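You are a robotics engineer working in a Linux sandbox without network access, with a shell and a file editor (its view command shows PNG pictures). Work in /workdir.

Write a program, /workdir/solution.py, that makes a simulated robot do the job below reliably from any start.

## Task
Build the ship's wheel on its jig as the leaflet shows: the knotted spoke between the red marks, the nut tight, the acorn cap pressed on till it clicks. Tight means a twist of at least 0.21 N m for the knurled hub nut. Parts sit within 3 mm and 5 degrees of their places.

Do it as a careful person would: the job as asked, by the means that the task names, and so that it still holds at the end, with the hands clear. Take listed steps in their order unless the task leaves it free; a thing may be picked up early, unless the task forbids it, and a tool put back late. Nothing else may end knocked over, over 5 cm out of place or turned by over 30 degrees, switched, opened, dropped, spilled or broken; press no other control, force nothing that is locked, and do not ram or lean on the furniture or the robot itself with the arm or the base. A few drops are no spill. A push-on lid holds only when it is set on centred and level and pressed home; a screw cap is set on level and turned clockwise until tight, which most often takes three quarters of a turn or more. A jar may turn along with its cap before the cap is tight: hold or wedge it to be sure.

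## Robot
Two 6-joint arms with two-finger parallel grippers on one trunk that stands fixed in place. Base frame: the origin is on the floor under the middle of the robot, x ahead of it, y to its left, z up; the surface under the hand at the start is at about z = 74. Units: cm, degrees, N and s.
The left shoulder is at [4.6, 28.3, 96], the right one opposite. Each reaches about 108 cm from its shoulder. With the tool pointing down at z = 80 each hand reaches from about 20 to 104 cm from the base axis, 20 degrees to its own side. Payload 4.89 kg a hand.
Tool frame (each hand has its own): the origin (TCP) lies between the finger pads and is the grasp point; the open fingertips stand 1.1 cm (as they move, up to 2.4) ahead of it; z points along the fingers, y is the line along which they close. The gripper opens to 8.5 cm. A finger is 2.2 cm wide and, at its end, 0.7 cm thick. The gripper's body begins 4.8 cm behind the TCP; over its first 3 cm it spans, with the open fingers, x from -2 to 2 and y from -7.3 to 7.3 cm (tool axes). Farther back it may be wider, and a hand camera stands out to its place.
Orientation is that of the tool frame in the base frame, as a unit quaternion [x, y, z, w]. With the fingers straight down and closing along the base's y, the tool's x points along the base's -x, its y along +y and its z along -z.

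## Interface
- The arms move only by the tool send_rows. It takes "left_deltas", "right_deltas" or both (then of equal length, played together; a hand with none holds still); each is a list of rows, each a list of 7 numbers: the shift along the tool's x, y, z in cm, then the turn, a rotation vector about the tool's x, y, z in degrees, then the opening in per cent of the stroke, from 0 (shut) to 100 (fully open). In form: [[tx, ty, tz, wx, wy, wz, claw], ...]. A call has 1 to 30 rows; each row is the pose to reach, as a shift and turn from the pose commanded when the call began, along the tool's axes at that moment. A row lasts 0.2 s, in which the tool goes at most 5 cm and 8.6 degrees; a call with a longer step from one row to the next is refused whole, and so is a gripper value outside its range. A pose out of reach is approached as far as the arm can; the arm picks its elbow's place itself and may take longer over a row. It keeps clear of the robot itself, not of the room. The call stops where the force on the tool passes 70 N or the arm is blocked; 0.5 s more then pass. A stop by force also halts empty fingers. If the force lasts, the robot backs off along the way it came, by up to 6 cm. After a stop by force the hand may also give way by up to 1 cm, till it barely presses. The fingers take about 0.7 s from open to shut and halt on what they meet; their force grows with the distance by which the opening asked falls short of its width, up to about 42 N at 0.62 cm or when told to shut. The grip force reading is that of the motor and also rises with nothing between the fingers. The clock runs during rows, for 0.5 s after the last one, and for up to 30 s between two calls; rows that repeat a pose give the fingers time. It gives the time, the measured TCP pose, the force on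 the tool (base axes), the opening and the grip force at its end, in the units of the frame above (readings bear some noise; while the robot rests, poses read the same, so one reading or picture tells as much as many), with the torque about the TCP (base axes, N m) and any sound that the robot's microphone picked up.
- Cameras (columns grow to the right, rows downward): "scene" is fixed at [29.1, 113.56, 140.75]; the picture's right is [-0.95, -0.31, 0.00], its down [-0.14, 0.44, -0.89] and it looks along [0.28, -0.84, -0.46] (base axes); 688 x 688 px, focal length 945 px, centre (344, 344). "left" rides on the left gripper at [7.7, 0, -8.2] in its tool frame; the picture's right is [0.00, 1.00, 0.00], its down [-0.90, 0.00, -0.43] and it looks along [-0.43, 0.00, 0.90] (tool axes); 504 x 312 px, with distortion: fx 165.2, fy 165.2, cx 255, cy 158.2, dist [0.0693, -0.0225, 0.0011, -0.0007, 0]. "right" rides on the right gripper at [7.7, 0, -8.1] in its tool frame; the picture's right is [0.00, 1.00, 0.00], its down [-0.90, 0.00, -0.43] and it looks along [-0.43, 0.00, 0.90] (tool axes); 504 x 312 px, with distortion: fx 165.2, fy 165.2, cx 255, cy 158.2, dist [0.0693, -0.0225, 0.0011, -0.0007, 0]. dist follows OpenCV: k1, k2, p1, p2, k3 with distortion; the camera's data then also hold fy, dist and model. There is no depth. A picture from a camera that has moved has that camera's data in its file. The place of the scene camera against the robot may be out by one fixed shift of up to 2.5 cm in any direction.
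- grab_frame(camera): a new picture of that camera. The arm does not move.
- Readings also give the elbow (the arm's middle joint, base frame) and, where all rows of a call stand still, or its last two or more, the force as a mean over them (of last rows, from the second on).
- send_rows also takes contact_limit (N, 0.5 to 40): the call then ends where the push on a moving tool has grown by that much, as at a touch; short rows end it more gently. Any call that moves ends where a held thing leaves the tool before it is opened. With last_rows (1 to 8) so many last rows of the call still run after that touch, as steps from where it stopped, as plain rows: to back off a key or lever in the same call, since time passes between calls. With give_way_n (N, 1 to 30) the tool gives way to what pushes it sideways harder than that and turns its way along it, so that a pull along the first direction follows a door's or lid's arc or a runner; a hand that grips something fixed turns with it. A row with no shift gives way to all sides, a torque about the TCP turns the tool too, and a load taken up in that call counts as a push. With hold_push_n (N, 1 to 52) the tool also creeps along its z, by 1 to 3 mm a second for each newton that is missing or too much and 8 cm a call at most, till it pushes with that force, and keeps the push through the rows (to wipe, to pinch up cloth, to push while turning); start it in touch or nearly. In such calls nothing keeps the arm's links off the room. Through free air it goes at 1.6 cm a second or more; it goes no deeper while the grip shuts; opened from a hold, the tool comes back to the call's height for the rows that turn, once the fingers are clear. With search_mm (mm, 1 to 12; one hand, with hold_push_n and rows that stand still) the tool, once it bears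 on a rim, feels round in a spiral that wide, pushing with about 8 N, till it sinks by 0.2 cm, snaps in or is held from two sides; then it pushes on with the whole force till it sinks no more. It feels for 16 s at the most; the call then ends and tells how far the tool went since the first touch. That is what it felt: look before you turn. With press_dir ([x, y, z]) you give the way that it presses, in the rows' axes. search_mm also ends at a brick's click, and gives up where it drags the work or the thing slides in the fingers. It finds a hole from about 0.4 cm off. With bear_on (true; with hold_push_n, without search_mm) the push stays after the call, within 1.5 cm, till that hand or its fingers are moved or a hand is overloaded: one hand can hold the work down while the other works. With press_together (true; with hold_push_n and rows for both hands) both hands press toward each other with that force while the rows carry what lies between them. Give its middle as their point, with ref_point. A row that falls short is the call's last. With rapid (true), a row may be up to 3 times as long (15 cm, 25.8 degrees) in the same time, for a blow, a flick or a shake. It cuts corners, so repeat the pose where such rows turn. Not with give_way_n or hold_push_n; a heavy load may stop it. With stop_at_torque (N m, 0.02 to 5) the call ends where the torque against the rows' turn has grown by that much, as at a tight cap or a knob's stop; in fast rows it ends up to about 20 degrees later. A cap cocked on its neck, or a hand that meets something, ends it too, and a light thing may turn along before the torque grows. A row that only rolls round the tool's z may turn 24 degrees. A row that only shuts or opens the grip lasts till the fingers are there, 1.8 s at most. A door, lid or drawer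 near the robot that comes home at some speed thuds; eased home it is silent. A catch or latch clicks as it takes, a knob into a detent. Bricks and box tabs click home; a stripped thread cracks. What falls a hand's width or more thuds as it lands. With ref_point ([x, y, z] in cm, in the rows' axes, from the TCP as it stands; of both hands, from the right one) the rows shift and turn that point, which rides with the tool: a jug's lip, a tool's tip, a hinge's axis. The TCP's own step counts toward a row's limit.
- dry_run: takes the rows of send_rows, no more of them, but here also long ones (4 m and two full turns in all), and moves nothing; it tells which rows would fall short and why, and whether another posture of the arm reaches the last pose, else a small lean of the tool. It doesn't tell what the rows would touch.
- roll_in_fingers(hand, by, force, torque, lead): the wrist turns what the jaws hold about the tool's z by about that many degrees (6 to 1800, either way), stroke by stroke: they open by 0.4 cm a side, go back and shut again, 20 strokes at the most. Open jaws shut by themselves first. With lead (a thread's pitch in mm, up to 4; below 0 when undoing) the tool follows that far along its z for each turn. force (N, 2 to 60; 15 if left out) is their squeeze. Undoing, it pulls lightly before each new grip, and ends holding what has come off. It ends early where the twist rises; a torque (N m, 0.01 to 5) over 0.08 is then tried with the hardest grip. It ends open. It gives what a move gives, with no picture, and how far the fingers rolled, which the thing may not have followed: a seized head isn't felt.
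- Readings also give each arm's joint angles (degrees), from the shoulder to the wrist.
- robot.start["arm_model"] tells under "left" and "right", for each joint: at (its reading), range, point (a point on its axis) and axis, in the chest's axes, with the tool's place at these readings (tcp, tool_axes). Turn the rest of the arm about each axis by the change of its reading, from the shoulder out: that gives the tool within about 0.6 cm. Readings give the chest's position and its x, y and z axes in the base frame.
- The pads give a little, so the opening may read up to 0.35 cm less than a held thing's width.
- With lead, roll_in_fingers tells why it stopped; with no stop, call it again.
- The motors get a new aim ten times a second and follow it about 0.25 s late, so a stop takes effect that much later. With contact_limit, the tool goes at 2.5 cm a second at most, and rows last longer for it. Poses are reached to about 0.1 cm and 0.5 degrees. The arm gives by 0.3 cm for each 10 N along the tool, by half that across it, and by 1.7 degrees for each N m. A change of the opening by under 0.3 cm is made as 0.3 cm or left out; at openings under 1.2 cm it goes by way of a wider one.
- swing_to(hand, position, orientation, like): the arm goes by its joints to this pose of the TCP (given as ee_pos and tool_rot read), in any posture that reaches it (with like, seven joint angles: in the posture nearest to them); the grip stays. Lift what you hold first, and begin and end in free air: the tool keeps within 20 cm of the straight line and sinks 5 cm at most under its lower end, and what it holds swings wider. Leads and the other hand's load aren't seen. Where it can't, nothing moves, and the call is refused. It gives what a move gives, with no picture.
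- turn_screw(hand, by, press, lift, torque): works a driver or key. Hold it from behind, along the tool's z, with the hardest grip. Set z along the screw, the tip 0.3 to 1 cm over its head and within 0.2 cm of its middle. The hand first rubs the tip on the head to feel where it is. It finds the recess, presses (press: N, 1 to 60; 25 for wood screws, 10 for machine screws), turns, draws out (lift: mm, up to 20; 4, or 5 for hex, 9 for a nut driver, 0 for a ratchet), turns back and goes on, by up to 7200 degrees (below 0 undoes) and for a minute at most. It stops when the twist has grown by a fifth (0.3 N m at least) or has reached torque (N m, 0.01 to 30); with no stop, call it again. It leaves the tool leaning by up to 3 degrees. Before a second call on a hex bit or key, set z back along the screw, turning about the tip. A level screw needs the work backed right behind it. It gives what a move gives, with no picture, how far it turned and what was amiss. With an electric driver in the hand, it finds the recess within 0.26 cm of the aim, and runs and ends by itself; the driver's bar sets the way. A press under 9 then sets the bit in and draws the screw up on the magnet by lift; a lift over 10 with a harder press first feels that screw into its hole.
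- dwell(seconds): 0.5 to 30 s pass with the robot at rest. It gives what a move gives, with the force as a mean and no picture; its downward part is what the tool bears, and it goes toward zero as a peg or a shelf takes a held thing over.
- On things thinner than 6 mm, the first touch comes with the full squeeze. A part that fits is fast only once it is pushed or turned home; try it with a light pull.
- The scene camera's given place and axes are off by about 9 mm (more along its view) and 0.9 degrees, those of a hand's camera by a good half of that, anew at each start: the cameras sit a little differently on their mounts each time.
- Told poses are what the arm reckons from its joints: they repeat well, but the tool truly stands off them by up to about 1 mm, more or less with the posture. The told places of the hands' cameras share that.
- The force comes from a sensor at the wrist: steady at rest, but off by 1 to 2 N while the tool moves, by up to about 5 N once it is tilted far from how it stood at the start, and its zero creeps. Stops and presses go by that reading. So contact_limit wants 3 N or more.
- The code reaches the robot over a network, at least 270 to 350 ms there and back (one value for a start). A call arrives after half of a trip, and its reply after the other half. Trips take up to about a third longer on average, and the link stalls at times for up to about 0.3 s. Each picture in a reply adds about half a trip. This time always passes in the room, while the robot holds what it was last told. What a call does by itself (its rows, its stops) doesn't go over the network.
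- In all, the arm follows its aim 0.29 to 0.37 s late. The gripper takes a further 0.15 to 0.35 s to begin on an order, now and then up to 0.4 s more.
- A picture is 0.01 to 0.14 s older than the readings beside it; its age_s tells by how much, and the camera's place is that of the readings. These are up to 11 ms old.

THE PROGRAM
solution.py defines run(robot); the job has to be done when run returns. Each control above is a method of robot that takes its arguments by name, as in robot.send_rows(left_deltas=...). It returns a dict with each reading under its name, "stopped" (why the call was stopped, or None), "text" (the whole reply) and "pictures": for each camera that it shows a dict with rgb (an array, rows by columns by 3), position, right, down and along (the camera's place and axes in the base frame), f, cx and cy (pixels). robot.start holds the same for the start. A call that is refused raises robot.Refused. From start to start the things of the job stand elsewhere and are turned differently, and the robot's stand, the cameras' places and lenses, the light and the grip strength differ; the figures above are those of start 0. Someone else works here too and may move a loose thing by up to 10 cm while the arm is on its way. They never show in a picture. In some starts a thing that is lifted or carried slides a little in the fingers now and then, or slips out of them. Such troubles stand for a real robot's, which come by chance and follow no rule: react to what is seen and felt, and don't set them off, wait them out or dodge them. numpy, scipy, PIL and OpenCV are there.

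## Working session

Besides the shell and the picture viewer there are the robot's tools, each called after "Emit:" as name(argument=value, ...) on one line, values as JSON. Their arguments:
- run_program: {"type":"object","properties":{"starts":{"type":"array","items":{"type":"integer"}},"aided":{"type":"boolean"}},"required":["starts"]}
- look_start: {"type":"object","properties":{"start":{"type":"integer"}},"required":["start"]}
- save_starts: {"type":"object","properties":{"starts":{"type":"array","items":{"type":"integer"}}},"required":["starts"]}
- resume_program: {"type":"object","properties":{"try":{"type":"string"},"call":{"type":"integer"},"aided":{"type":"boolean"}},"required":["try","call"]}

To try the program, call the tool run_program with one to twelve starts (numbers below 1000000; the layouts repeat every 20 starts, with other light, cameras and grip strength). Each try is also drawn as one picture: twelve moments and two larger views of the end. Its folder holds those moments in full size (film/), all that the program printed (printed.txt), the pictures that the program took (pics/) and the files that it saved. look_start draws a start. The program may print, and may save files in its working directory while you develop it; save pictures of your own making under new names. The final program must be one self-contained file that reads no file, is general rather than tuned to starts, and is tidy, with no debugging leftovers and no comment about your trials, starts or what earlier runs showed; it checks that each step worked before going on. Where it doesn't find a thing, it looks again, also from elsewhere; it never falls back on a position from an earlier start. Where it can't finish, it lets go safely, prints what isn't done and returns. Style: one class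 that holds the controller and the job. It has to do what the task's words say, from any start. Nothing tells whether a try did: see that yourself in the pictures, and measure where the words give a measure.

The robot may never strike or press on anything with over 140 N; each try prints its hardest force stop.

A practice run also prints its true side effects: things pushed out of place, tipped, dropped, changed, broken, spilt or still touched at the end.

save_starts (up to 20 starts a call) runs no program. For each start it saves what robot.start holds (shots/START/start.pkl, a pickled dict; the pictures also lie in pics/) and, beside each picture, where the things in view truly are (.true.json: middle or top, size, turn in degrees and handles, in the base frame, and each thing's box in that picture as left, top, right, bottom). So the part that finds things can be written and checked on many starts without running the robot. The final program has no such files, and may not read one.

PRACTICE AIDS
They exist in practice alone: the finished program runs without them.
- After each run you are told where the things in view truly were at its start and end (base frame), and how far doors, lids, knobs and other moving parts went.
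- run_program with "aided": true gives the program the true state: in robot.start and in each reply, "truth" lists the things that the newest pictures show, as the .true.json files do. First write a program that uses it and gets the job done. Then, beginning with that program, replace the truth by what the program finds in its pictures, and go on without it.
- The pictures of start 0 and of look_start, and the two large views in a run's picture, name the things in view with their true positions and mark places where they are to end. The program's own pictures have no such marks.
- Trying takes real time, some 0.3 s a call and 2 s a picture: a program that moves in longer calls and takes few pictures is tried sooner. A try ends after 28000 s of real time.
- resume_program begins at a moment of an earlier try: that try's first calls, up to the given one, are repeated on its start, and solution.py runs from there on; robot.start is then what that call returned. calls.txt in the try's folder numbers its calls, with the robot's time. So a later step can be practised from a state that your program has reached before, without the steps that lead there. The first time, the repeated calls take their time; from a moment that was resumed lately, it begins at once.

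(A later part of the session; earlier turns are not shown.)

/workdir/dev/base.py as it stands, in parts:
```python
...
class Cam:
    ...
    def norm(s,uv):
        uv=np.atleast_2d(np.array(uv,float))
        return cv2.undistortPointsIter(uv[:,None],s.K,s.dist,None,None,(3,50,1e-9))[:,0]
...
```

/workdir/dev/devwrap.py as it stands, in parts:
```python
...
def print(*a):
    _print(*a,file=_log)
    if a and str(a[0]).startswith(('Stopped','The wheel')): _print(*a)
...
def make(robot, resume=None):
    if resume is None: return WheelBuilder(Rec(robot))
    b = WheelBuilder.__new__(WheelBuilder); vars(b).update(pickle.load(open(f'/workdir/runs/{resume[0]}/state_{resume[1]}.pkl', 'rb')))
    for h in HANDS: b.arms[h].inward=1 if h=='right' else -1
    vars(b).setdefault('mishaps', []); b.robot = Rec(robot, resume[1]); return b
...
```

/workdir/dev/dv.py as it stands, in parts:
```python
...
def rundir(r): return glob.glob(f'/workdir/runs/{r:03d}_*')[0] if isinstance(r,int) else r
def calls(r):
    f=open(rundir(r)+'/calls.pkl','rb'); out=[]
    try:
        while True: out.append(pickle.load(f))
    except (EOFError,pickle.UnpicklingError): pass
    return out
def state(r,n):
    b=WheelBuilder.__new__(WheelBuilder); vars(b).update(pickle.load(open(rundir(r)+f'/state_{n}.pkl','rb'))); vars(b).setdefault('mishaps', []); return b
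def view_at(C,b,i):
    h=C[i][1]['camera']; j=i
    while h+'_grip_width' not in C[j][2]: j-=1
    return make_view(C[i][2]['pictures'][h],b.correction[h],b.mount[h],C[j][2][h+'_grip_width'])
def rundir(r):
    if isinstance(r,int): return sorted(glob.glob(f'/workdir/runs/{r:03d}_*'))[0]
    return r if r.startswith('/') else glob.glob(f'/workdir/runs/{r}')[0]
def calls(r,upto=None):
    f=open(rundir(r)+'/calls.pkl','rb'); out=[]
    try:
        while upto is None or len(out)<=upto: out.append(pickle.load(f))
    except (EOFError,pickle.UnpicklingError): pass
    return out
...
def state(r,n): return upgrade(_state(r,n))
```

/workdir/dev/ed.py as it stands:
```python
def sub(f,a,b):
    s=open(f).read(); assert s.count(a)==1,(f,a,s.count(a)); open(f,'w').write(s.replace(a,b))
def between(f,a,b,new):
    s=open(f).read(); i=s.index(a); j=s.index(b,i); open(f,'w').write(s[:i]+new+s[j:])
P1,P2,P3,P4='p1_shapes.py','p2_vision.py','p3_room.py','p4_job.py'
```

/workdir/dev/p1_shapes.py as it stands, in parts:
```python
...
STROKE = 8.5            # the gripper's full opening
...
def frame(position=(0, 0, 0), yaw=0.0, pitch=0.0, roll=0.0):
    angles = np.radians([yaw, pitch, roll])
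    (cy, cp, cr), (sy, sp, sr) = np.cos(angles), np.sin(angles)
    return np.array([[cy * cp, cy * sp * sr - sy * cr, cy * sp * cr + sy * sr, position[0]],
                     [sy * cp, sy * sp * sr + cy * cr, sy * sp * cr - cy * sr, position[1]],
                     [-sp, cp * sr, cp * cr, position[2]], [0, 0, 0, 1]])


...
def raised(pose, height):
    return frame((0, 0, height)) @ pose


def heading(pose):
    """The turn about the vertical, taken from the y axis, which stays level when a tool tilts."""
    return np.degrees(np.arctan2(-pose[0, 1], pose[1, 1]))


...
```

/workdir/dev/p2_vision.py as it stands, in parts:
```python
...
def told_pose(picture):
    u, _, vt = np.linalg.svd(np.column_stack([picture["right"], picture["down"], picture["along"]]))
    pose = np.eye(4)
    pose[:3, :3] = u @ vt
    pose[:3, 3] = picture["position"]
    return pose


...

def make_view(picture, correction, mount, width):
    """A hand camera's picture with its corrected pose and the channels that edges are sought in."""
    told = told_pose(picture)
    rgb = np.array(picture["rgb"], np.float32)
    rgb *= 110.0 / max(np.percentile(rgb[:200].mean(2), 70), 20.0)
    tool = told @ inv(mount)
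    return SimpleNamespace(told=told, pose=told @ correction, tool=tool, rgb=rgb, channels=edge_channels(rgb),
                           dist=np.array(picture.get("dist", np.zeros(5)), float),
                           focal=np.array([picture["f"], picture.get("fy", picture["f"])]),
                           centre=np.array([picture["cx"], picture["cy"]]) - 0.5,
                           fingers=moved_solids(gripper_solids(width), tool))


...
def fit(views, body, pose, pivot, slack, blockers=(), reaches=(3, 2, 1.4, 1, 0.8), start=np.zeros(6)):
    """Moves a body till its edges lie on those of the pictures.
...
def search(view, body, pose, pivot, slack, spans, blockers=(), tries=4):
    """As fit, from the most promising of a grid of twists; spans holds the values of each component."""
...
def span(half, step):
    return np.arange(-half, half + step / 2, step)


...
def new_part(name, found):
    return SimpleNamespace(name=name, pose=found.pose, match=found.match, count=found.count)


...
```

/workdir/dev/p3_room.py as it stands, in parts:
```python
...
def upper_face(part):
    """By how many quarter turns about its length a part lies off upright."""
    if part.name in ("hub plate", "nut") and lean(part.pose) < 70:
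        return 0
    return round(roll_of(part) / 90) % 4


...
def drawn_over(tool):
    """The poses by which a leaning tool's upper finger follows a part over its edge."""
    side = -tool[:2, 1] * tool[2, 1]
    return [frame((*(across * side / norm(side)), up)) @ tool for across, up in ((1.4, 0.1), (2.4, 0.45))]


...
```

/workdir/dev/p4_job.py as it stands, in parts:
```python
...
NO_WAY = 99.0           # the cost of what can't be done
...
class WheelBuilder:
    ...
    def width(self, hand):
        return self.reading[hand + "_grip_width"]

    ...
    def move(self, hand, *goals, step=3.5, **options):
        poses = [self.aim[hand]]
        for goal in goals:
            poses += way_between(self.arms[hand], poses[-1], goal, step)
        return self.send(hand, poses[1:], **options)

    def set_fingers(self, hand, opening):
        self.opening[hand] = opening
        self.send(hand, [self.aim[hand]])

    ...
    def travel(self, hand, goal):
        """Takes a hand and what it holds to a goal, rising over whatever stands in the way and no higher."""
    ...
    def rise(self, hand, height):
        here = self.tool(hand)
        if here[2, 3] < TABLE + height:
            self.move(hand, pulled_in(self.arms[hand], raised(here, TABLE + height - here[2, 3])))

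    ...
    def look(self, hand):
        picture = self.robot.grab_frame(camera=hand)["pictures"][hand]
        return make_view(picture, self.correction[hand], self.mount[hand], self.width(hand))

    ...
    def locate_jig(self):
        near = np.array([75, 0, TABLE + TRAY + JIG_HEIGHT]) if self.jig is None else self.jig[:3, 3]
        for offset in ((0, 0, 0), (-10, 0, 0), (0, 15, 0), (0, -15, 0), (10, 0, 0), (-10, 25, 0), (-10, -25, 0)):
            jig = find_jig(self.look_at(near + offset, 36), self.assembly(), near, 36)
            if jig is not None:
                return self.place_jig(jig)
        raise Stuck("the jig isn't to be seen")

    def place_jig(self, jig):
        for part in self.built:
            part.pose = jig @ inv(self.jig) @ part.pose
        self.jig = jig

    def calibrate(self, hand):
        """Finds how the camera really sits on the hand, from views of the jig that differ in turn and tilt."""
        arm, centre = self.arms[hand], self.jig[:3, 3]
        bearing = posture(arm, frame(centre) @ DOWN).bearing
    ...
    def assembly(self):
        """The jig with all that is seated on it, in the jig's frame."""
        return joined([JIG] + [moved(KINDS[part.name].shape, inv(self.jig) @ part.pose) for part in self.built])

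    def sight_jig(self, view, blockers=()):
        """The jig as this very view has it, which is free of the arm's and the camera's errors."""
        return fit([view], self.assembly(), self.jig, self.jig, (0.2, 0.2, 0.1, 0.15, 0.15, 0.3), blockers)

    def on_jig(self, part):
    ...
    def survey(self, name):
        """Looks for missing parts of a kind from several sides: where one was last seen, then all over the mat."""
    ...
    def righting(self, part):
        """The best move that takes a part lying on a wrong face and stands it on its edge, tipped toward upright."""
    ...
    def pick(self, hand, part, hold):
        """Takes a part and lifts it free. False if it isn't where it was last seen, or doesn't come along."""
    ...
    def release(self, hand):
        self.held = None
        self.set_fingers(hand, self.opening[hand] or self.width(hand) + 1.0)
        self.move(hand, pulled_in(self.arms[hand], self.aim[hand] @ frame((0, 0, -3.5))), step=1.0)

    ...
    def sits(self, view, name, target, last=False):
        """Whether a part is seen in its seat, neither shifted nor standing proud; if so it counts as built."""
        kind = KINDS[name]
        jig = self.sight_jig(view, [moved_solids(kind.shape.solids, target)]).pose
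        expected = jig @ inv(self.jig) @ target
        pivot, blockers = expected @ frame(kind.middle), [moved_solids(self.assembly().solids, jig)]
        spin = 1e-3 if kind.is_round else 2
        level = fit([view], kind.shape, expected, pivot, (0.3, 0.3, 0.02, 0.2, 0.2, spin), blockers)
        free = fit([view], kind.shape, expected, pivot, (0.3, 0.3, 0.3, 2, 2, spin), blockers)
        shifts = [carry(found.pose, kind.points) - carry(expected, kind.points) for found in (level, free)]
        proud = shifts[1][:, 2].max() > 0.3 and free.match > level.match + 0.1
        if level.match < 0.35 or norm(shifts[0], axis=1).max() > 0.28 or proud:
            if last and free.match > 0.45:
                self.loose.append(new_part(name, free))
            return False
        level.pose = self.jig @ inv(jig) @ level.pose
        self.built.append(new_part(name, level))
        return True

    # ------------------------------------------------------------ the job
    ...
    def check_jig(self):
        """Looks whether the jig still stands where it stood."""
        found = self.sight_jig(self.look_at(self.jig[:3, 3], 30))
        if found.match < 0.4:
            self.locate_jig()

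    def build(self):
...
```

View /workdir/tmp/m.png

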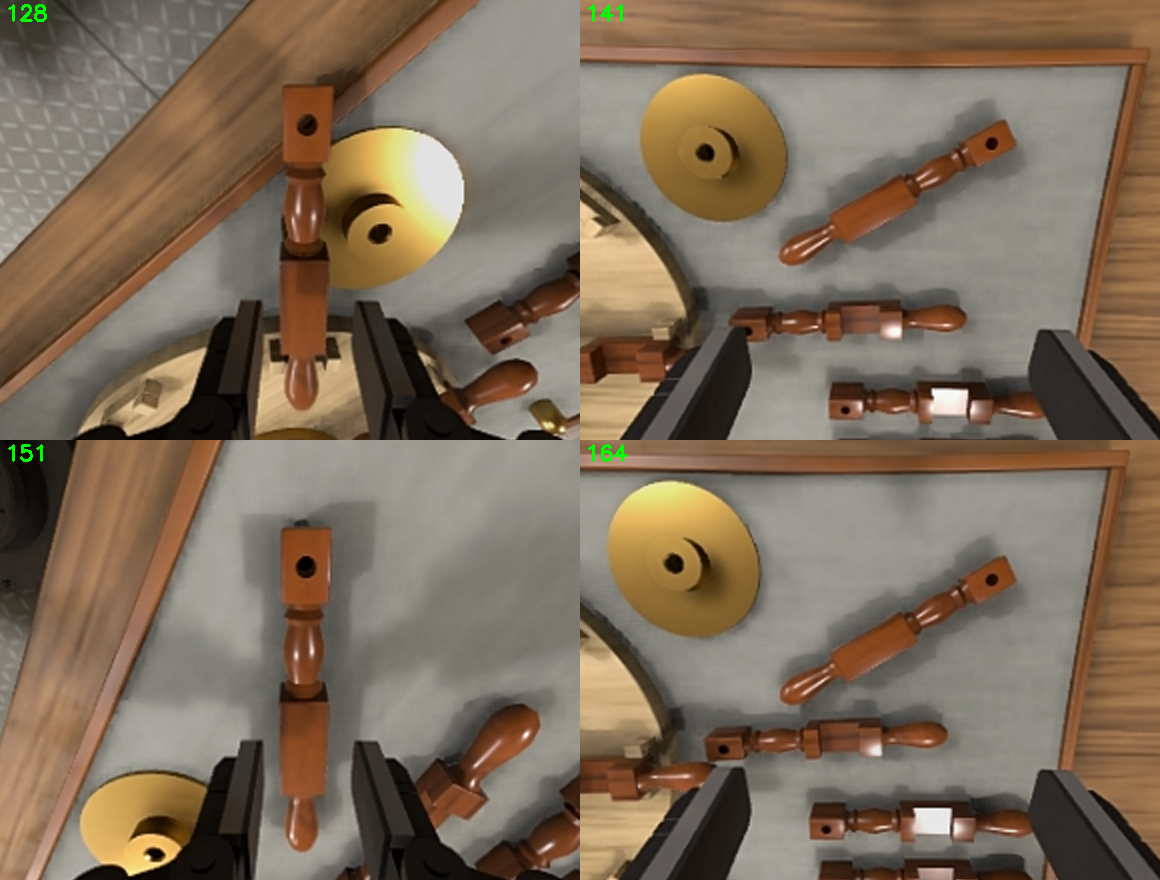

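```bash
cd /workdir/dev; cp -r . ../tmp/dev_bak6; cat > /tmp/e.py <<'E'
from ed import *
sub(P2,'''def make_view(picture, correction, mount, width):
    """A hand camera's picture with its corrected pose and the channels that edges are sought in."""
    told = told_pose(picture)
    rgb = np.array(picture["rgb"], np.float32)
    rgb *= 110.0 / max(np.percentile(rgb[:200].mean(2), 70), 20.0)
    tool = told @ inv(mount)
''','''def make_view(picture, tcp, correction, mount, width):
    """A hand camera's picture with its corrected pose and the channels that edges are sought in.

    The camera's told place is a little off the tool's readings. Moves go by those, so the view is tied to them.
    """
    tool = told_pose(picture) @ inv(mount)
    tool[:3, 3] = tcp
    told = tool @ mount
    rgb = np.array(picture["rgb"], np.float32)
    rgb *= 110.0 / max(np.percentile(rgb[:200].mean(2), 70), 20.0)
''')
sub(P4,'''        return make_view(picture, self.correction[hand], self.mount[hand], self.width(hand))''',
'''        return make_view(picture, self.tool(hand)[:3, 3], self.correction[hand], self.mount[hand], self.width(hand))''')
sub(P4,'''    def place_jig(self, jig):
        for part in self.built:
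            part.pose = jig @ inv(self.jig) @ part.pose
        self.jig = jig
''','''    def place_jig(self, jig):
        """Takes note of where the jig stands. It is loose, so it may be dragged a little, but it stays level."""
        if self.jig is not None:
            jig = frame((*jig[:2, 3], self.jig[2, 3]), heading(jig))
        for part in self.built:
            part.pose = jig @ inv(self.jig) @ part.pose
        self.jig = jig
''')
sub(P4,'''        return fit([view], self.assembly(), self.jig, self.jig, (0.2, 0.2, 0.1, 0.15, 0.15, 0.3), blockers)
''','''        body, slack = self.assembly(), (0.2, 0.2, 0.1, 0.15, 0.15, 0.3)
        found = fit([view], body, self.jig, self.jig, slack, blockers)
        if found.match < 0.55:
            spans = (span(0.8, 0.2), span(0.8, 0.2), [0], [0], [0], span(3, 0.6))
            found = search(view, body, self.jig, self.jig, (0.6, 0.6, 0.1, 0.15, 0.15, 2), spans, blockers)
        return found
''')
sub(P4,'''        level.pose = self.jig @ inv(jig) @ level.pose
        self.built.append(new_part(name, level))
        return True
''','''        self.place_jig(jig)
        level.pose = self.jig @ inv(jig) @ level.pose
        self.built.append(new_part(name, level))
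        return True
''')
sub(P4,'''        if found.match < 0.4:
            self.locate_jig()
''','''        if found.match < 0.5:
            self.locate_jig()
        else:
            self.place_jig(found.pose)
''')
E
PYTHONPATH=. python3 /tmp/e.py
python3 - <<'E'
s=open('dv.py').read()
s=s.replace("make_view(C[i][2]['pictures'][h],b.correction[h]","make_view(C[i][2]['pictures'][h],TCP(C,b,i,j,h),b.correction[h]")
s+='''
OLD=False
def TCP(C,b,i,j,h):
    return (told_pose(C[i][2]['pictures'][h])@inv(b.mount[h]))[:3,3] if OLD else np.array(C[j][2][h+'_ee_pos'])
'''
open('dv.py','w').write(s)
E
cat etip.py; cat devwrap.py | head -120; cat eslip2.py
cat > t47.py <<'E'
import dv
from dv import *
dv.OLD=True
r='032_start6011'; C=calls(r,340)
for n in (251,274,314):
    b=state(r,n)
    for i in range(n,n+16):
        if C[i][0]=='grab_frame' and i>n+5:
            t=time.time(); f=b.sight_jig(view_at(C,b,i)); print(n,i,f.pose[:3,3],round(heading(f.pose),2),round(f.match,2),f.count,round(time.time()-t,2))
E
python3 t47.py
```

```text
def run(robot):
    b=make(robot,('027_start4003',200))
    def peek(hand,label):
        o=b.robot.grab_frame(camera=hand); T=b.tool(hand); tr=o['truth']; tr=tr['things'] if isinstance(tr,dict) else tr
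        t=min((t for t in tr if 'spoke' in t['name']),key=lambda t:norm(np.subtract(t['centre'],T[:3,3])))
        print('PEEK',b.robot.n,label,T[:3,3],{k:v for k,v in t.items() if k not in('name','box','size')})
    def tip_over(self,hand,target):
        goal = target @ self.held.hold.after
        self.travel(hand, raised(goal, 2.5)); peek(hand,'above')
        self.move(hand, goal, step=0.25, contact_limit=5); peek(hand,'down')
        self.held=None
        self.set_fingers(hand, self.width(hand) + 0.45); peek(hand,'loose')
        a=self.aim[hand]; p,q=drawn_over(a)
        for s in (.33,.66,1):
            g=a.copy(); g[:3,3]+=s*(p-a)[:3,3]; self.move(hand,g,step=.25,contact_limit=6); peek(hand,f'leg1 {s}')
        self.move(hand,q,step=.25,contact_limit=6); peek(hand,'leg2')
        self.release(hand); peek(hand,'off')
    WheelBuilder.tip_over=tip_over
    try: b.next_move()
    except Exception: print('Stopped',traceback.format_exc())


# ================= DEV ONLY =================
import pickle, os, sys, time, traceback
_log=open('log.txt','w',buffering=1); _print=print
def print(*a):
    _print(*a,file=_log)
    if a and str(a[0]).startswith(('Stopped','The wheel')): _print(*a)
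np.set_printoptions(precision=2, suppress=True, linewidth=200)
_t0=time.time(); CAP=3300
class Rec:
    """Recording proxy."""
    def __init__(s, robot, n=0):
        s.r, s.start, s.Refused, s.n = robot, robot.start, robot.Refused, n
        s.f = open('calls.pkl', 'wb'); s.dump('start', {}, robot.start)
    def dump(s, name, kw, o):
        o = {k: v for k, v in o.items()}
        pickle.dump((name, kw, o), s.f); s.f.flush()
    def __getattr__(s, name):
        def call(**kw):
            if time.time() - _t0 > CAP: raise SystemError('real-time cap')
            o = getattr(s.r, name)(**kw); s.n += 1; s.dump(name, kw, o)
            if name != 'grab_frame' and name != 'dry_run':
                h = kw.get('hand') or ('left' if 'left_deltas' in kw else 'right')
                rows = kw.get(h + '_deltas', [])
                extra = [l for l in o['text'].split('\n') if not l.startswith(("stopped", 'left_', 'right_', 'chest', 'clock', 'left joints allow', 'right joints allow'))]
                print(f"  #{s.n} {name[:9]} {h[0]} n={len(rows)}", {k: v for k, v in kw.items() if 'deltas' not in k and k != 'hand'} or '', o[h + '_ee_pos'], 'F', o[h + '_ft_force'], 'M', o[h + '_moment'], 'w', o[h + '_grip_width'], o[h + '_finger_force'], 'q7', o[h + '_joint angles'][6], 't', o['clock'], (o["stopped"] or "")[:70], extra or '')
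            else: print(f"  #{s.n} {name}")
            return o
        return call
def short(x):
    if isinstance(x, np.ndarray) and x.shape == (4, 4): return f"[{x[0,3]:.2f} {x[1,3]:.2f} {x[2,3]:.2f} y{heading(x):.1f} l{min(lean(x),180-lean(x)):.1f}]"
    if isinstance(x, SimpleNamespace):
        if hasattr(x, 'rgb'): return 'view'
        if hasattr(x, 'size'): return f'{norm(x.pose[:2,3]):.1f}/{heading(x.pose):.0f}'
        return '{' + ' '.join(f"{k}={short(v)}" for k, v in vars(x).items() if k not in ('before', 'after', 'size', 'width', 'firm')) + '}'
    if isinstance(x, (float, np.floating)): return f"{x:.2f}"
    if isinstance(x, (list, tuple)): return '(' + ', '.join(short(v) for v in x) + ')' if len(x) < 22 else '(...)'
    if isinstance(x, np.ndarray) and x.size > 12: return 'array'
    return str(x)
def traced(f, name):
    def g(*a, **k):
        t = time.time(); r = f(*a, **k)
        print(f"{name}({', '.join(short(v) for v in a if isinstance(v, str))}) -> {short(r)}" + (f" {time.time()-t:.0f}s" if time.time() - t > 2 else ''))
        return r
    return g
for _n in TRACE:
    if hasattr(WheelBuilder, _n): setattr(WheelBuilder, _n, traced(getattr(WheelBuilder, _n), _n))
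    elif _n in globals(): globals()[_n] = traced(globals()[_n], _n)
def save_state(b):
    pickle.dump({k: v for k, v in vars(b).items() if k != 'robot'}, open(f'state_{b.robot.n}.pkl', 'wb')); print('STATE', b.robot.n, 'open', len(b.open_seats))
def make(robot, resume=None):
    if resume is None: return WheelBuilder(Rec(robot))
    b = WheelBuilder.__new__(WheelBuilder); vars(b).update(pickle.load(open(f'/workdir/runs/{resume[0]}/state_{resume[1]}.pkl', 'rb')))
    for h in HANDS: b.arms[h].inward=1 if h=='right' else -1
    vars(b).setdefault('mishaps', []); b.robot = Rec(robot, resume[1]); return b
_nm=WheelBuilder.next_move
def _next(self):
    save_state(self); r=_nm(self); print('MOVE', r, 'real', round(time.time()-_t0)); return r
WheelBuilder.next_move=_next
CAP=5400
def run(robot):
    b=make(robot)
    rng=np.random.default_rng(int(robot.start['pictures']['left']['rgb'].astype(int).sum())%100003)
    when=[int(rng.integers(0,16)),int(rng.integers(16,18)),18,18,18]
    print('FORCED',when)
    travel,send=WheelBuilder.travel,WheelBuilder.send; S=SimpleNamespace(on=False)
    def my_travel(self,hand,goal):
        n=19-len(b.open_seats); S.on=bool(b.held) and n in when and not b.held.hold.face
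        if S.on: when.remove(n)
        return travel(self,hand,goal)
    def my_send(self,hand,poses,**k):
        if not (S.on and b.held and hand==b.held.hand): return send(self,hand,poses,**k)
        S.on=False; name=b.held.name; m=int(rng.integers(1,len(poses)+1))
        if name=='cap':
            out=[i+1 for i,p in enumerate(poses) if norm(p[:2,3]-b.jig[:2,3])>15]; m=int(rng.choice(out[len(out)//2:])) if out else 1
        send(self,hand,poses[:m])
        if b.held and name=='cap':
            a=b.aim[hand]; p=raised(a,max(b.floor()+7-a[2,3],0))@frame(pitch=-25)
            if can_reach(b.arms[hand],p): b.move(hand,p)
        if b.held:
            print('FORCED DROP',name,b.last_seen); b.opening[hand]=b.width(hand)+1.3; b.held=None; send(self,hand,[b.aim[hand]])
        return 'dropped'
    WheelBuilder.travel=my_travel; WheelBuilder.send=my_send
    b.build()
251 263 [75.21 -0.06 76.52] 1.17 0.59 912 0.93
251 265 [75.21 -0.09 76.51] 1.17 0.58 806 0.92
274 283 [75.2  -0.07 76.53] 1.18 0.6 905 0.98
274 286 [75.65 -0.05 76.62] 0.04 0.0 11 0.03
314 323 [75.21 -0.07 76.54] 1.16 0.59 902 1.0
314 325 [75.19 -0.06 76.52] 1.14 0.6 804 0.93
314 328 [75.21 -0.39 76.6 ] -0.82 0.45 20 0.29
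```

```bash
cd /workdir/dev; cat build.py; cat > etip.py <<'E'
def run(robot):
    b=make(robot,('032_start6007',139))
    b.opening['left']=STROKE; b.calibrate('left')
    V=SimpleNamespace(gap=.45)
    def peek(hand,label):
        o=b.robot.grab_frame(camera=hand); T=b.tool(hand); tr=o['truth']; tr=tr['things'] if isinstance(tr,dict) else tr
        t=min((t for t in tr if 'spoke' in t['name']),key=lambda t:norm(np.subtract(t['centre'],T[:3,3])))
        print('PEEK',b.robot.n,label,T[:3,3],{k:v for k,v in t.items() if k not in('name','box','size')})
    def tip_over(self,hand,target):
        goal = target @ self.held.hold.after
        self.travel(hand, raised(goal, 2.5))
        if self.move(hand, goal, step=0.25, contact_limit=5): self.move(hand, raised(self.aim[hand], 0.3))
        peek(hand,'down')
        self.held=None
        self.set_fingers(hand, self.width(hand) + V.gap); peek(hand,'loose')
        self.move(hand, *drawn_over(self.aim[hand]), step=0.25, contact_limit=6)
        self.release(hand); peek(hand,'off')
    WheelBuilder.tip_over=tip_over
    todo=[(40,.45),(40,.32),(45,.45),(45,.32),(48,.32),(40,.32),(45,.32),(48,.45)]
    try:
        for _ in range(18):
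            b.survey('spoke')
            part=[p for p in b.loose if p.name=='spoke' and upper_face(p)]
            if not part or not todo: break
            face=upper_face(part[0])
            if face==2: tip,V.gap=todo.pop(0)
            else: tip,V.gap=-40,.45
            globals()['TIP']=tip
            m=b.righting(part[0]); print('TRY face',face,tip,V.gap,m.cost)
            if m.cost>=NO_WAY: continue
            if b.pick(m.hand,part[0],m.hold): b.tip_over(m.hand,m.target)
            b.rise(m.hand,14)
    except Exception: print('Stopped',traceback.format_exc())
E
python3 build.py etip.py; grep -n "^STATE 139" -B1 ../runs/032_start6007/log.txt; ls ../runs | tail -2
```

```text
import sys,glob
src=''.join(open(f).read() for f in sorted(glob.glob('/workdir/dev/p[0-9]_*.py')))
if len(sys.argv)>1:
    src+="\nTRACE='plan pick fit_held sight_jig line_up lower sits seat way_out hand_eye find_jig find_stray tip_over lay_down set_aside draw_out press_home'.split()+%r\n"%sys.argv[2:]+open('/workdir/dev/devwrap.py').read()+open(sys.argv[1]).read()
open('/workdir/solution.py','w').write(src); compile(src,'solution.py','exec')
206-MOVE False real 444
207:STATE 139 open 16
032_start6018
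032_start6019
```

Emit:
resume_program(try="032_start6007", call=139, aided=true)

```text
start 6007: the program ran to its end; ended at 752 s after 205 calls; force stops 0; side effects: none; picture: runs/033_start6007/film.png
truly, at the start (base frame, cm): knotted king spoke middle [63.0, -35.0, 76.1], turned -90.0 degrees; turned wheel spoke middle [60.8, 25.2, 76.1], turned 90.0 degrees; turned wheel spoke middle [65.7, 25.0, 76.1], turned 90.0 degrees; turned wheel spoke middle [70.6, 25.4, 76.1], turned 90.0 degrees; turned wheel spoke middle [75.5, 25.2, 76.1], turned 90.0 degrees; turned wheel spoke middle [80.4, 25.0, 76.1], turned 90.0 degrees; turned wheel spoke middle [85.3, 25.4, 76.1], turned 90.0 degrees; turned wheel spoke middle [90.2, 25.2, 76.1], turned 90.0 degrees; curved rim piece middle [88.7, -26.5, 76.3], turned 0.0 degrees; curved rim piece middle [88.7, -38.5, 76.3], turned 0.0 degrees; curved rim piece middle [82.5, -26.5, 76.3], turned 0.0 degrees; curved rim piece middle [82.5, -38.5, 76.3], turned 0.0 degrees; curved rim piece middle [76.3, -26.5, 76.3], turned 0.0 degrees; curved rim piece middle [76.3, -38.5, 76.3], turned 0.0 degrees; curved rim piece middle [68.2, -25.8, 76.3], turned -14.0 degrees; curved rim piece middle [70.1, -38.5, 76.3], turned 0.0 degrees
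truly, at the end (base frame, cm): knotted king spoke middle [85.5, -5.0, 78.3], turned 0.0 degrees; turned wheel spoke middle [63.2, 25.0, 76.1], turned -63.0 degrees; turned wheel spoke middle [75.5, 4.9, 78.3], turned 90.0 degrees; turned wheel spoke middle [75.5, -14.8, 78.3], turned -90.0 degrees; turned wheel spoke middle [74.2, 18.8, 76.1], turned 93.0 degrees; turned wheel spoke middle [80.4, 25.0, 76.1], turned 90.0 degrees; turned wheel spoke middle [85.3, 25.4, 76.1], turned 90.0 degrees; turned wheel spoke middle [90.2, 25.2, 76.1], turned 90.0 degrees; curved rim piece middle [88.7, -26.5, 76.3], turned 0.0 degrees; curved rim piece middle [88.7, -38.5, 76.3], turned 0.0 degrees; curved rim piece middle [82.5, -26.5, 76.3], turned 0.0 degrees; curved rim piece middle [82.5, -38.5, 76.3], turned 0.0 degrees; curved rim piece middle [76.3, -26.5, 76.3], turned 0.0 degrees; curved rim piece middle [76.3, -38.5, 76.3], turned 0.0 degrees; curved rim piece middle [68.2, -25.8, 76.3], turned -14.0 degrees; curved rim piece middle [70.1, -38.5, 76.3], turned 0.0 degrees
```

```bash
cd /workdir/runs/033_start6007; grep -E '^(TRY|PEEK|find_stray|Stopped|hand_eye|pick)' log.txt | cut -c1-220; tail -5 log.txt | cut -c1-200
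```

```text
hand_eye() -> ([-0.63 -0.35 1.65 y-0.1 l0.6], [75.54 -4.95 76.58 y-0.1 l0.0], 0.13)
find_stray(spoke) -> {name=spoke pose=[61.20 29.70 76.85 y120.1 l0.9] match=0.72 count=130} 4s
TRY face 2 40 0.45 1.5641946159555333
pick(left) -> True 25s
PEEK 171 down [65.61 21.95 78.29] {'centre': [67.0, 22.3, 76.7], 'yaw': -60.0, 'tilt': 139, 'foot_top_z': [75.4, 78.0]}
PEEK 173 loose [65.62 21.95 78.31] {'centre': [67.7, 22.7, 76.1], 'yaw': -60.0, 'tilt': 180, 'foot_top_z': [75.2, 77.0]}
PEEK 177 off [61.62 19.65 81.39] {'centre': [67.7, 22.7, 76.1], 'yaw': -60.0, 'tilt': 180, 'foot_top_z': [75.2, 77.0]}
find_stray(spoke) -> {name=spoke pose=[62.82 31.32 76.92 y120.1 l0.5] match=0.73 count=130} 4s
TRY face 2 40 0.32 1.6020692716349039
pick(left) -> True 24s
PEEK 197 down [65.6  23.49 78.31] {'centre': [67.0, 23.8, 76.7], 'yaw': -60.0, 'tilt': 140, 'foot_top_z': [75.4, 78.1]}
PEEK 199 loose [65.59 23.49 78.32] {'centre': [67.7, 24.2, 76.1], 'yaw': -60.0, 'tilt': 180, 'foot_top_z': [75.2, 77.0]}
PEEK 203 off [61.6  21.17 81.4 ] {'centre': [67.7, 24.2, 76.1], 'yaw': -60.0, 'tilt': 180, 'foot_top_z': [75.2, 77.0]}
find_stray(spoke) -> {name=spoke pose=[62.86 32.81 76.93 y119.6 l1.0] match=0.75 count=130} 4s
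TRY face 2 45 0.45 1.5980858487896061
pick(left) -> True 26s
PEEK 223 down [65.54 24.87 78.34] {'centre': [67.1, 25.3, 76.7], 'yaw': -60.0, 'tilt': 134, 'foot_top_z': [75.4, 78.1]}
PEEK 225 loose [65.53 24.88 78.33] {'centre': [67.7, 25.6, 76.1], 'yaw': -60.0, 'tilt': 180, 'foot_top_z': [75.2, 77.0]}
PEEK 229 off [61.29 22.46 81.2 ] {'centre': [67.7, 25.6, 76.1], 'yaw': -60.0, 'tilt': 180, 'foot_top_z': [75.2, 77.0]}
find_stray(spoke) -> {name=spoke pose=[62.70 34.18 76.89 y120.4 l0.6] match=0.74 count=130} 4s
TRY face 2 45 0.32 1.5794024605634358
pick(left) -> True 27s
PEEK 249 down [65.54 24.93 78.3 ] {'centre': [67.1, 25.3, 76.8], 'yaw': -60.0, 'tilt': 134, 'foot_top_z': [75.4, 78.1]}
PEEK 251 loose [65.54 24.93 78.31] {'centre': [67.7, 25.7, 76.1], 'yaw': -60.0, 'tilt': 180, 'foot_top_z': [75.2, 77.0]}
PEEK 255 off [61.3  22.46 81.2 ] {'centre': [67.7, 25.7, 76.1], 'yaw': -60.0, 'tilt': 180, 'foot_top_z': [75.2, 77.0]}
find_stray(spoke) -> {name=spoke pose=[62.83 34.28 76.93 y119.9 l1.7] match=0.75 count=130} 4s
TRY face 2 48 0.32 1.583855469071083
pick(left) -> True 25s
PEEK 275 down [65.5  26.35 78.29] {'centre': [67.1, 26.7, 76.8], 'yaw': -60.0, 'tilt': 130, 'foot_top_z': [75.4, 78.2]}
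PEEK 277 loose [65.5  26.35 78.3 ] {'centre': [67.7, 27.0, 76.1], 'yaw': -61.0, 'tilt': 180, 'foot_top_z': [75.2, 77.0]}
PEEK 281 off [61.12 23.78 81.02] {'centre': [67.7, 27.0, 76.1], 'yaw': -61.0, 'tilt': 180, 'foot_top_z': [75.2, 77.0]}
find_stray(spoke) -> {name=spoke pose=[62.91 35.71 76.91 y119.1 l0.3] match=0.75 count=130} 4s
TRY face 2 40 0.32 1.6005792687063762
pick(left) -> True 26s
PEEK 301 down [65.66 26.53 78.3 ] {'centre': [67.1, 26.8, 76.6], 'yaw': -60.0, 'tilt': 140, 'foot_top_z': [75.2, 78.0]}
PEEK 303 loose [65.65 26.52 78.29] {'centre': [67.2, 26.9, 76.4], 'yaw': -60.0, 'tilt': 155, 'foot_top_z': [75.1, 77.6]}
PEEK 307 off [61.57 24.11 81.41] {'centre': [67.2, 26.7, 76.2], 'yaw': -71.0, 'tilt': 90, 'foot_top_z': [75.2, 77.2]}
find_stray(spoke) -> {name=spoke pose=[63.03 35.75 76.09 y105.4 l89.3] match=0.74 count=127} 4s
TRY face 1 -40 0.45 1.572850153226457
pick(left) -> True 28s
PEEK 327 down [67.17 27.35 78.21] {'centre': [63.2, 25.0, 76.1], 'yaw': -63.0, 'tilt': 0, 'foot_top_z': [75.2, 77.0]}
PEEK 329 loose [67.17 27.35 78.22] {'centre': [63.2, 25.0, 76.1], 'yaw': -63.0, 'tilt': 0, 'foot_top_z': [75.2, 77.0]}
PEEK 333 off [71.22 29.66 81.35] {'centre': [63.2, 25.0, 76.1], 'yaw': -63.0, 'tilt': 0, 'foot_top_z': [75.2, 77.0]}
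find_stray(spoke) -> {name=spoke pose=[58.79 33.84 75.18 y-63.2 l0.0] match=0.75 count=138} 4s
  #341 send_rows l n=4  [76.85, 26.24, 88.11] F [-0.2, -0.1, 0.5] M [0.01, -0.07, 0.01] w 8.51 0.0 q7 1.9 t 749.2  
  #342 grab_frame
  #343 send_rows l n=4  [62.79, 26.16, 88.11] F [0.2, 0.5, 0.8] M [-0.07, 0.0, 0.03] w 8.51 0.0 q7 2.4 t 751.5  
  #344 grab_frame
find_stray(spoke) -> {name=spoke pose=[58.79 33.84 75.18 y-63.2 l0.0] match=0.75 count=138} 4s
```

```bash
cd /workdir/dev; python3 - <<'E'
s=open('etip.py').read()
s=s.replace("if self.move(hand, goal, step=0.25, contact_limit=5): self.move(hand, raised(self.aim[hand], 0.3))","self.move(hand, raised(goal,-0.7), step=0.16, contact_limit=4)")
s=s.replace("step=0.25, contact_limit=6)","step=0.25, contact_limit=12)")
s=s.replace("todo=[(40,.45),(40,.32),(45,.45),(45,.32),(48,.32),(40,.32),(45,.32),(48,.45)]","""todo=[(40,.35,.2),(35,.35,.2),(45,.35,.35),(40,.35,.35),(40,.35,.2),(35,.35,.2),(45,.35,.35),(40,.35,.35)]
    g0=grip
    def g1(name, site, face, turn, tilt, roll=0, gap=0.5, back=0.0): return g0(name, site, face, turn, tilt, roll, gap, back+(V.back if face else 0))
    globals()['grip']=g1""")
s=s.replace("tip,V.gap=todo.pop(0)","tip,V.gap,V.back=todo.pop(0)").replace("else: tip,V.gap=-40,.45","else: tip=-abs(tip)").replace("tip,V.gap,m.cost","tip,V.gap,V.back,m.cost")
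s=s.replace("if not part or not todo: break","if not part or not todo and upper_face(part[0])==2: break")
open('etip.py','w').write(s)
E
python3 build.py etip.py
```

```text
(no output)
```

Emit:
resume_program(try="032_start6007", call=139, aided=true)

```text
start 6007: the program ran to its end; ended at 941 s after 264 calls; force stops 0; side effects: none; picture: runs/034_start6007/film.png
truly, at the start (base frame, cm): knotted king spoke middle [63.0, -35.0, 76.1], turned -90.0 degrees; turned wheel spoke middle [60.8, 25.2, 76.1], turned 90.0 degrees; turned wheel spoke middle [65.7, 25.0, 76.1], turned 90.0 degrees; turned wheel spoke middle [70.6, 25.4, 76.1], turned 90.0 degrees; turned wheel spoke middle [75.5, 25.2, 76.1], turned 90.0 degrees; turned wheel spoke middle [80.4, 25.0, 76.1], turned 90.0 degrees; turned wheel spoke middle [85.3, 25.4, 76.1], turned 90.0 degrees; turned wheel spoke middle [90.2, 25.2, 76.1], turned 90.0 degrees; curved rim piece middle [88.7, -26.5, 76.3], turned 0.0 degrees; curved rim piece middle [88.7, -38.5, 76.3], turned 0.0 degrees; curved rim piece middle [82.5, -26.5, 76.3], turned 0.0 degrees; curved rim piece middle [82.5, -38.5, 76.3], turned 0.0 degrees; curved rim piece middle [76.3, -26.5, 76.3], turned 0.0 degrees; curved rim piece middle [76.3, -38.5, 76.3], turned 0.0 degrees; curved rim piece middle [68.2, -25.8, 76.3], turned -14.0 degrees; curved rim piece middle [70.1, -38.5, 76.3], turned 0.0 degrees
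truly, at the end (base frame, cm): knotted king spoke middle [85.5, -5.0, 78.3], turned 0.0 degrees; turned wheel spoke middle [69.5, 38.4, 74.9], turned -3.0 degrees; turned wheel spoke middle [75.5, 4.9, 78.3], turned 90.0 degrees; turned wheel spoke middle [75.5, -14.8, 78.3], turned -90.0 degrees; turned wheel spoke middle [74.2, 18.8, 76.1], turned 93.0 degrees; turned wheel spoke middle [80.4, 25.0, 76.1], turned 90.0 degrees; turned wheel spoke middle [85.3, 25.4, 76.1], turned 90.0 degrees; turned wheel spoke middle [90.2, 25.2, 76.1], turned 90.0 degrees; curved rim piece middle [88.8, -26.5, 76.3], turned 0.0 degrees; curved rim piece middle [88.7, -38.5, 76.3], turned 0.0 degrees; curved rim piece middle [82.6, -26.5, 76.3], turned 0.0 degrees; curved rim piece middle [82.5, -38.5, 76.3], turned 0.0 degrees; curved rim piece middle [76.4, -26.5, 76.3], turned 0.0 degrees; curved rim piece middle [76.3, -38.5, 76.3], turned 0.0 degrees; curved rim piece middle [68.2, -25.8, 76.3], turned -14.0 degrees; curved rim piece middle [70.1, -38.5, 76.3], turned 0.0 degrees
```

```bash
cd /workdir/runs/034_start6007; grep -E '^(TRY|PEEK|Stopped|pick.*False)' log.txt | sed -e "s/'centre'//; s/'foot_top_z'//" | cut -c1-120
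```

```text
TRY face 2 40 0.35 0.2 1.562383267164703
PEEK 171 down [65.6  21.93 78.21] {: [67.1, 22.3, 76.5], 'yaw': -60.0, 'tilt': 140, : [75.1, 77.8]}
PEEK 173 loose [65.6  21.93 78.2 ] {: [67.8, 22.7, 76.1], 'yaw': -60.0, 'tilt': 180, : [75.2, 77.0]}
PEEK 177 off [61.58 19.54 81.38] {: [67.8, 22.7, 76.1], 'yaw': -60.0, 'tilt': 180, : [75.2, 77.0]}
TRY face 2 35 0.35 0.2 1.61970919993125
PEEK 197 down [65.68 23.45 78.37] {: [67.1, 23.7, 76.4], 'yaw': -60.0, 'tilt': 145, : [75.1, 77.8]}
PEEK 199 loose [65.68 23.45 78.37] {: [67.7, 24.0, 76.1], 'yaw': -60.0, 'tilt': 180, : [75.2, 77.0]}
PEEK 203 off [61.87 21.3  81.64] {: [67.7, 24.0, 76.1], 'yaw': -60.0, 'tilt': 180, : [75.2, 77.0]}
TRY face 2 45 0.35 0.35 1.5949407486391185
PEEK 223 down [65.38 23.32 78.23] {: [67.1, 23.8, 76.5], 'yaw': -60.0, 'tilt': 134, : [75.1, 77.8]}
PEEK 225 loose [65.37 23.32 78.23] {: [67.2, 23.9, 76.5], 'yaw': -60.0, 'tilt': 135, : [75.1, 77.8]}
PEEK 229 off [61.07 20.86 81.13] {: [66.4, 23.4, 76.2], 'yaw': -60.0, 'tilt': 90, : [75.2, 77.2]}
TRY face 1 -45 0.35 0.35 2.5498824648917444
PEEK 250 down [68.74 30.49 78.17] {: [70.0, 29.2, 76.5], 'yaw': 30.0, 'tilt': 135, : [75.1, 77.8]}
PEEK 252 loose [68.74 30.49 78.18] {: [70.0, 29.2, 76.5], 'yaw': 30.0, 'tilt': 135, : [75.1, 77.8]}
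PEEK 256 off [66.3  34.71 81.13] {: [69.5, 30.0, 76.1], 'yaw': 30.0, 'tilt': 180, : [75.2, 77.0]}
TRY face 2 40 0.35 0.35 1.5970034693269481
PEEK 276 down [69.28 29.93 78.28] {: [69.6, 31.4, 76.5], 'yaw': 0.0, 'tilt': 140, : [75.1, 77.8]}
PEEK 278 loose [69.28 29.94 78.28] {: [69.6, 32.2, 76.1], 'yaw': 0.0, 'tilt': 180, : [75.2, 77.0]}
PEEK 282 off [69.36 25.26 81.4 ] {: [69.6, 32.2, 76.1], 'yaw': 0.0, 'tilt': 180, : [75.2, 77.0]}
TRY face 2 40 0.35 0.2 1.525817268226686
PEEK 302 down [69.31 31.62 78.31] {: [69.8, 33.1, 76.5], 'yaw': 0.0, 'tilt': 141, : [75.1, 77.8]}
PEEK 304 loose [69.31 31.62 78.31] {: [69.8, 33.2, 76.4], 'yaw': 0.0, 'tilt': 147, : [75.1, 77.7]}
PEEK 308 off [69.28 26.95 81.44] {: [69.8, 32.1, 76.2], 'yaw': 0.0, 'tilt': 90, : [75.2, 77.2]}
TRY face 1 -40 0.35 0.2 1.5636715475944163
PEEK 328 down [69.3  33.6  78.28] {: [69.8, 32.1, 76.5], 'yaw': 1.0, 'tilt': 129, : [75.1, 77.8]}
PEEK 330 loose [69.33 33.54 78.5 ] {: [69.8, 31.6, 76.4], 'yaw': 0.0, 'tilt': 109, : [75.1, 77.6]}
PEEK 334 off [69.35 38.27 81.37] {: [69.8, 33.1, 76.1], 'yaw': 0.0, 'tilt': 180, : [75.2, 77.0]}
TRY face 2 35 0.35 0.2 1.5208769855028668
PEEK 354 down [69.35 33.22 78.71] {: [69.7, 34.5, 76.8], 'yaw': 0.0, 'tilt': 146, : [75.5, 78.1]}
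PEEK 356 loose [69.35 33.22 78.71] {: [69.5, 38.4, 74.9], 'yaw': -3.0, 'tilt': 0, : [74.0, 75.8]}
PEEK 360 off [69.33 28.82 82.01] {: [69.5, 38.4, 74.9], 'yaw': -3.0, 'tilt': 0, : [74.0, 75.8]}
```

```bash
cd /workdir/dev; cp ../tmp/solution_031.py ../solution.py; grep -n "TIP = \|0.35 if KINDS" p3_room.py p4_job.py; grep -n "tcp, correction" p2_vision.py; cat > t48.py <<'E'
from dv import *
b=state('032_start6007',139)
h=ConvexHull(b.mat); print(b.mat[h.vertices].round(1).tolist())
for r,n in (('032_start6003',379),('032_start6005',389),('032_start6016',374),('032_start6013',455),('032_start6018',433)):
    import re
    T=open(rundir(r)+'/log.txt').read()
    l=[x for x in T.split('\n') if x.startswith(('find_stray','find_on'))][-1]; print(r,state(r,n).jig[:3,3],l)
E
python3 t48.py; sed -n '/^def beyond/,/^def /p;/^def find_stray/,/^def /p' p*.py; cat t40.py | head -40
```

```text
p3_room.py:139:        depth = min(depth, 0.35 if KINDS[name].is_round else 0.2)
p4_job.py:5:TIP = 40                # from this roll on, a finger can draw a part over on to its next face
19:def make_view(picture, tcp, correction, mount, width):
[[59.2, 10.9], [60.0, -21.6], [62.0, -38.1], [63.0, -42.5], [70.7, -42.9], [89.4, -42.9], [89.7, -41.9], [89.8, -41.6], [90.2, -39.7], [90.3, -38.8], [91.4, 27.0], [91.2, 28.6], [90.3, 33.0], [85.3, 33.2], [70.6, 33.3], [60.9, 33.1], [60.2, 32.5], [60.1, 32.0], [59.9, 28.8]]
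032_start6003 [70.42  0.09 76.57] find_stray(nut) -> {name=nut pose=[68.47 -6.51 76.40 y-21.3 l2.2] match=0.80 count=64} 4s
032_start6005 [65.56  0.14 76.55] find_stray(nut) -> {name=nut pose=[63.29 -7.13 76.40 y-53.6 l1.5] match=0.74 count=62} 5s
032_start6016 [65.55 -4.96 76.62] find_stray(nut) -> {name=nut pose=[62.80 -11.52 76.49 y-16.3 l0.7] match=0.74 count=66} 7s
032_start6013 [85.55  9.91 76.62] find_stray(cap) -> {name=cap pose=[94.66 22.22 75.92 y162.3 l90.0] match=0.83 count=39} 3s
032_start6018 [80.52  4.82 76.58] find_stray(cap) -> {name=cap pose=[94.15 19.72 75.97 y91.1 l90.0] match=0.82 count=45} 3s
def beyond(bounds, places):
    """How far places lie outside a convex outline."""
    return (places @ bounds[:, :2].T + bounds[:, 2]).max(-1)


DOWN = frame(pitch=180)


# ---------------------------------------------------------------- shapes of the parts
# edges: rows of a point and a tangent.  turned: outlines of round bodies, which depend on the eye.
# solids: convex bodies, each as ten bounding planes, that hide what lies behind them.

def line(a, b, count):
def find_stray(views, jig, name, parts, centre, mat):
    """A part of this kind, other than the known ones, that these views show near a centre; or None."""
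    kind, dice = KINDS[name], np.random.default_rng(0)
    cells, merit = colour_room(views, jig, name, known_stuff(jig, parts), centre, mat)
    solids = np.vstack([moved_solids(JIG.solids, jig)] + solids_of(parts))
    few = views if kind.is_round else views[:3]

    def tried(pose, views, reaches=(3, 2, 1.4, 1)):
        pivot = frame(carry(pose, kind.middle))
        near = solids[(solids[..., :3] @ pivot[:3, 3] - solids[..., 3]).max(1) < kind.length / 2 + 2]
        found = fit(views, kind.shape, pose, pivot, (1, 1, 1, 15, 15, 15), [near], reaches)
        found.colour = merit[voxel_of(cells, carry(found.pose, kind.telltale))].mean()
        found.worth = found.match * np.clip(found.colour, 0, 0.4) ** 0.3 * found.count ** 0.3
        return found

    def best_of(fits):
        return max(fits, key=lambda found: found.worth)

    results = []
    for upright in (False, True, False, True, False):
        fits = [tried(pose, few) for pose in stray_guesses(name, cells, merit, dice, upright)]
        for _ in range(4 if fits else 0):
            start = best_of(fits)
            fits += [tried(start.pose @ change, few) for change in variations(name, dice)]
            if best_of(fits).worth < 1.02 * start.worth:
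                break
        fits.sort(key=lambda found: -found.worth)
        results += [tried(found.pose, views, (1.4, 1, 0.8)) for found in fits[:6]]
        if not results or best_of(results).match > 0.65 or upright and max(found.colour for found in results) < 0.2:
            break
    if not results or (best := best_of(results)).match < kind.least_match + 0.04 or best.colour < 0.12:
        return None
    if name == "king spoke":
        knots = [has_knot(view, best.pose) for view in views]
        name = name if knots.count(True) >= knots.count(False) else "spoke"
    best.pose = at_rest(name, best.pose, jig[2, 3] - JIG_HEIGHT)
    return new_part(name, best)


def find_on_hub(views, jig, name, parts):
from t35 import *
F={**pickle.load(open('/workdir/tmp/stray0.pkl','rb')),**pickle.load(open('/workdir/tmp/stray1.pkl','rb'))}
ims=[]
for k in sys.argv[1:]:
    b,views,name,true=load(f'/workdir/strays/{k}.pkl'); upgrade(b); vars(b).setdefault('mishaps',[]); P=F[k]; b.loose.append(P)
    print(k,'lean',lean(P.pose),'roll',roll_of(P),'mid',middle_of(P),carry(inv(b.jig),middle_of(P)),true and true['centre'],P.match)
    ups=b.pick_ups(P,b.obstacles(but=P),KINDS[name].sites)
    for u in sorted(ups,key=lambda u:u.cost)[:8]:
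        h=u.hold; print(f"  {u.cost:.1f} {u.hand[0]} s{[x is h.site for x in KINDS[name].sites].index(True)} turn{h.turn} t{h.tilt} r{h.roll:.0f} b{h.back}")
    for v in views[:2]:
        c=project(v,middle_of(P)).astype(int); im=overlay(v,[(KINDS[name].shape,P.pose,(0,255,0))],4)
        y,x=max(c[1]*4-240,0),max(c[0]*4-300,0); ims.append(im[y:y+480,x:x+600].copy())
grid(ims)
```

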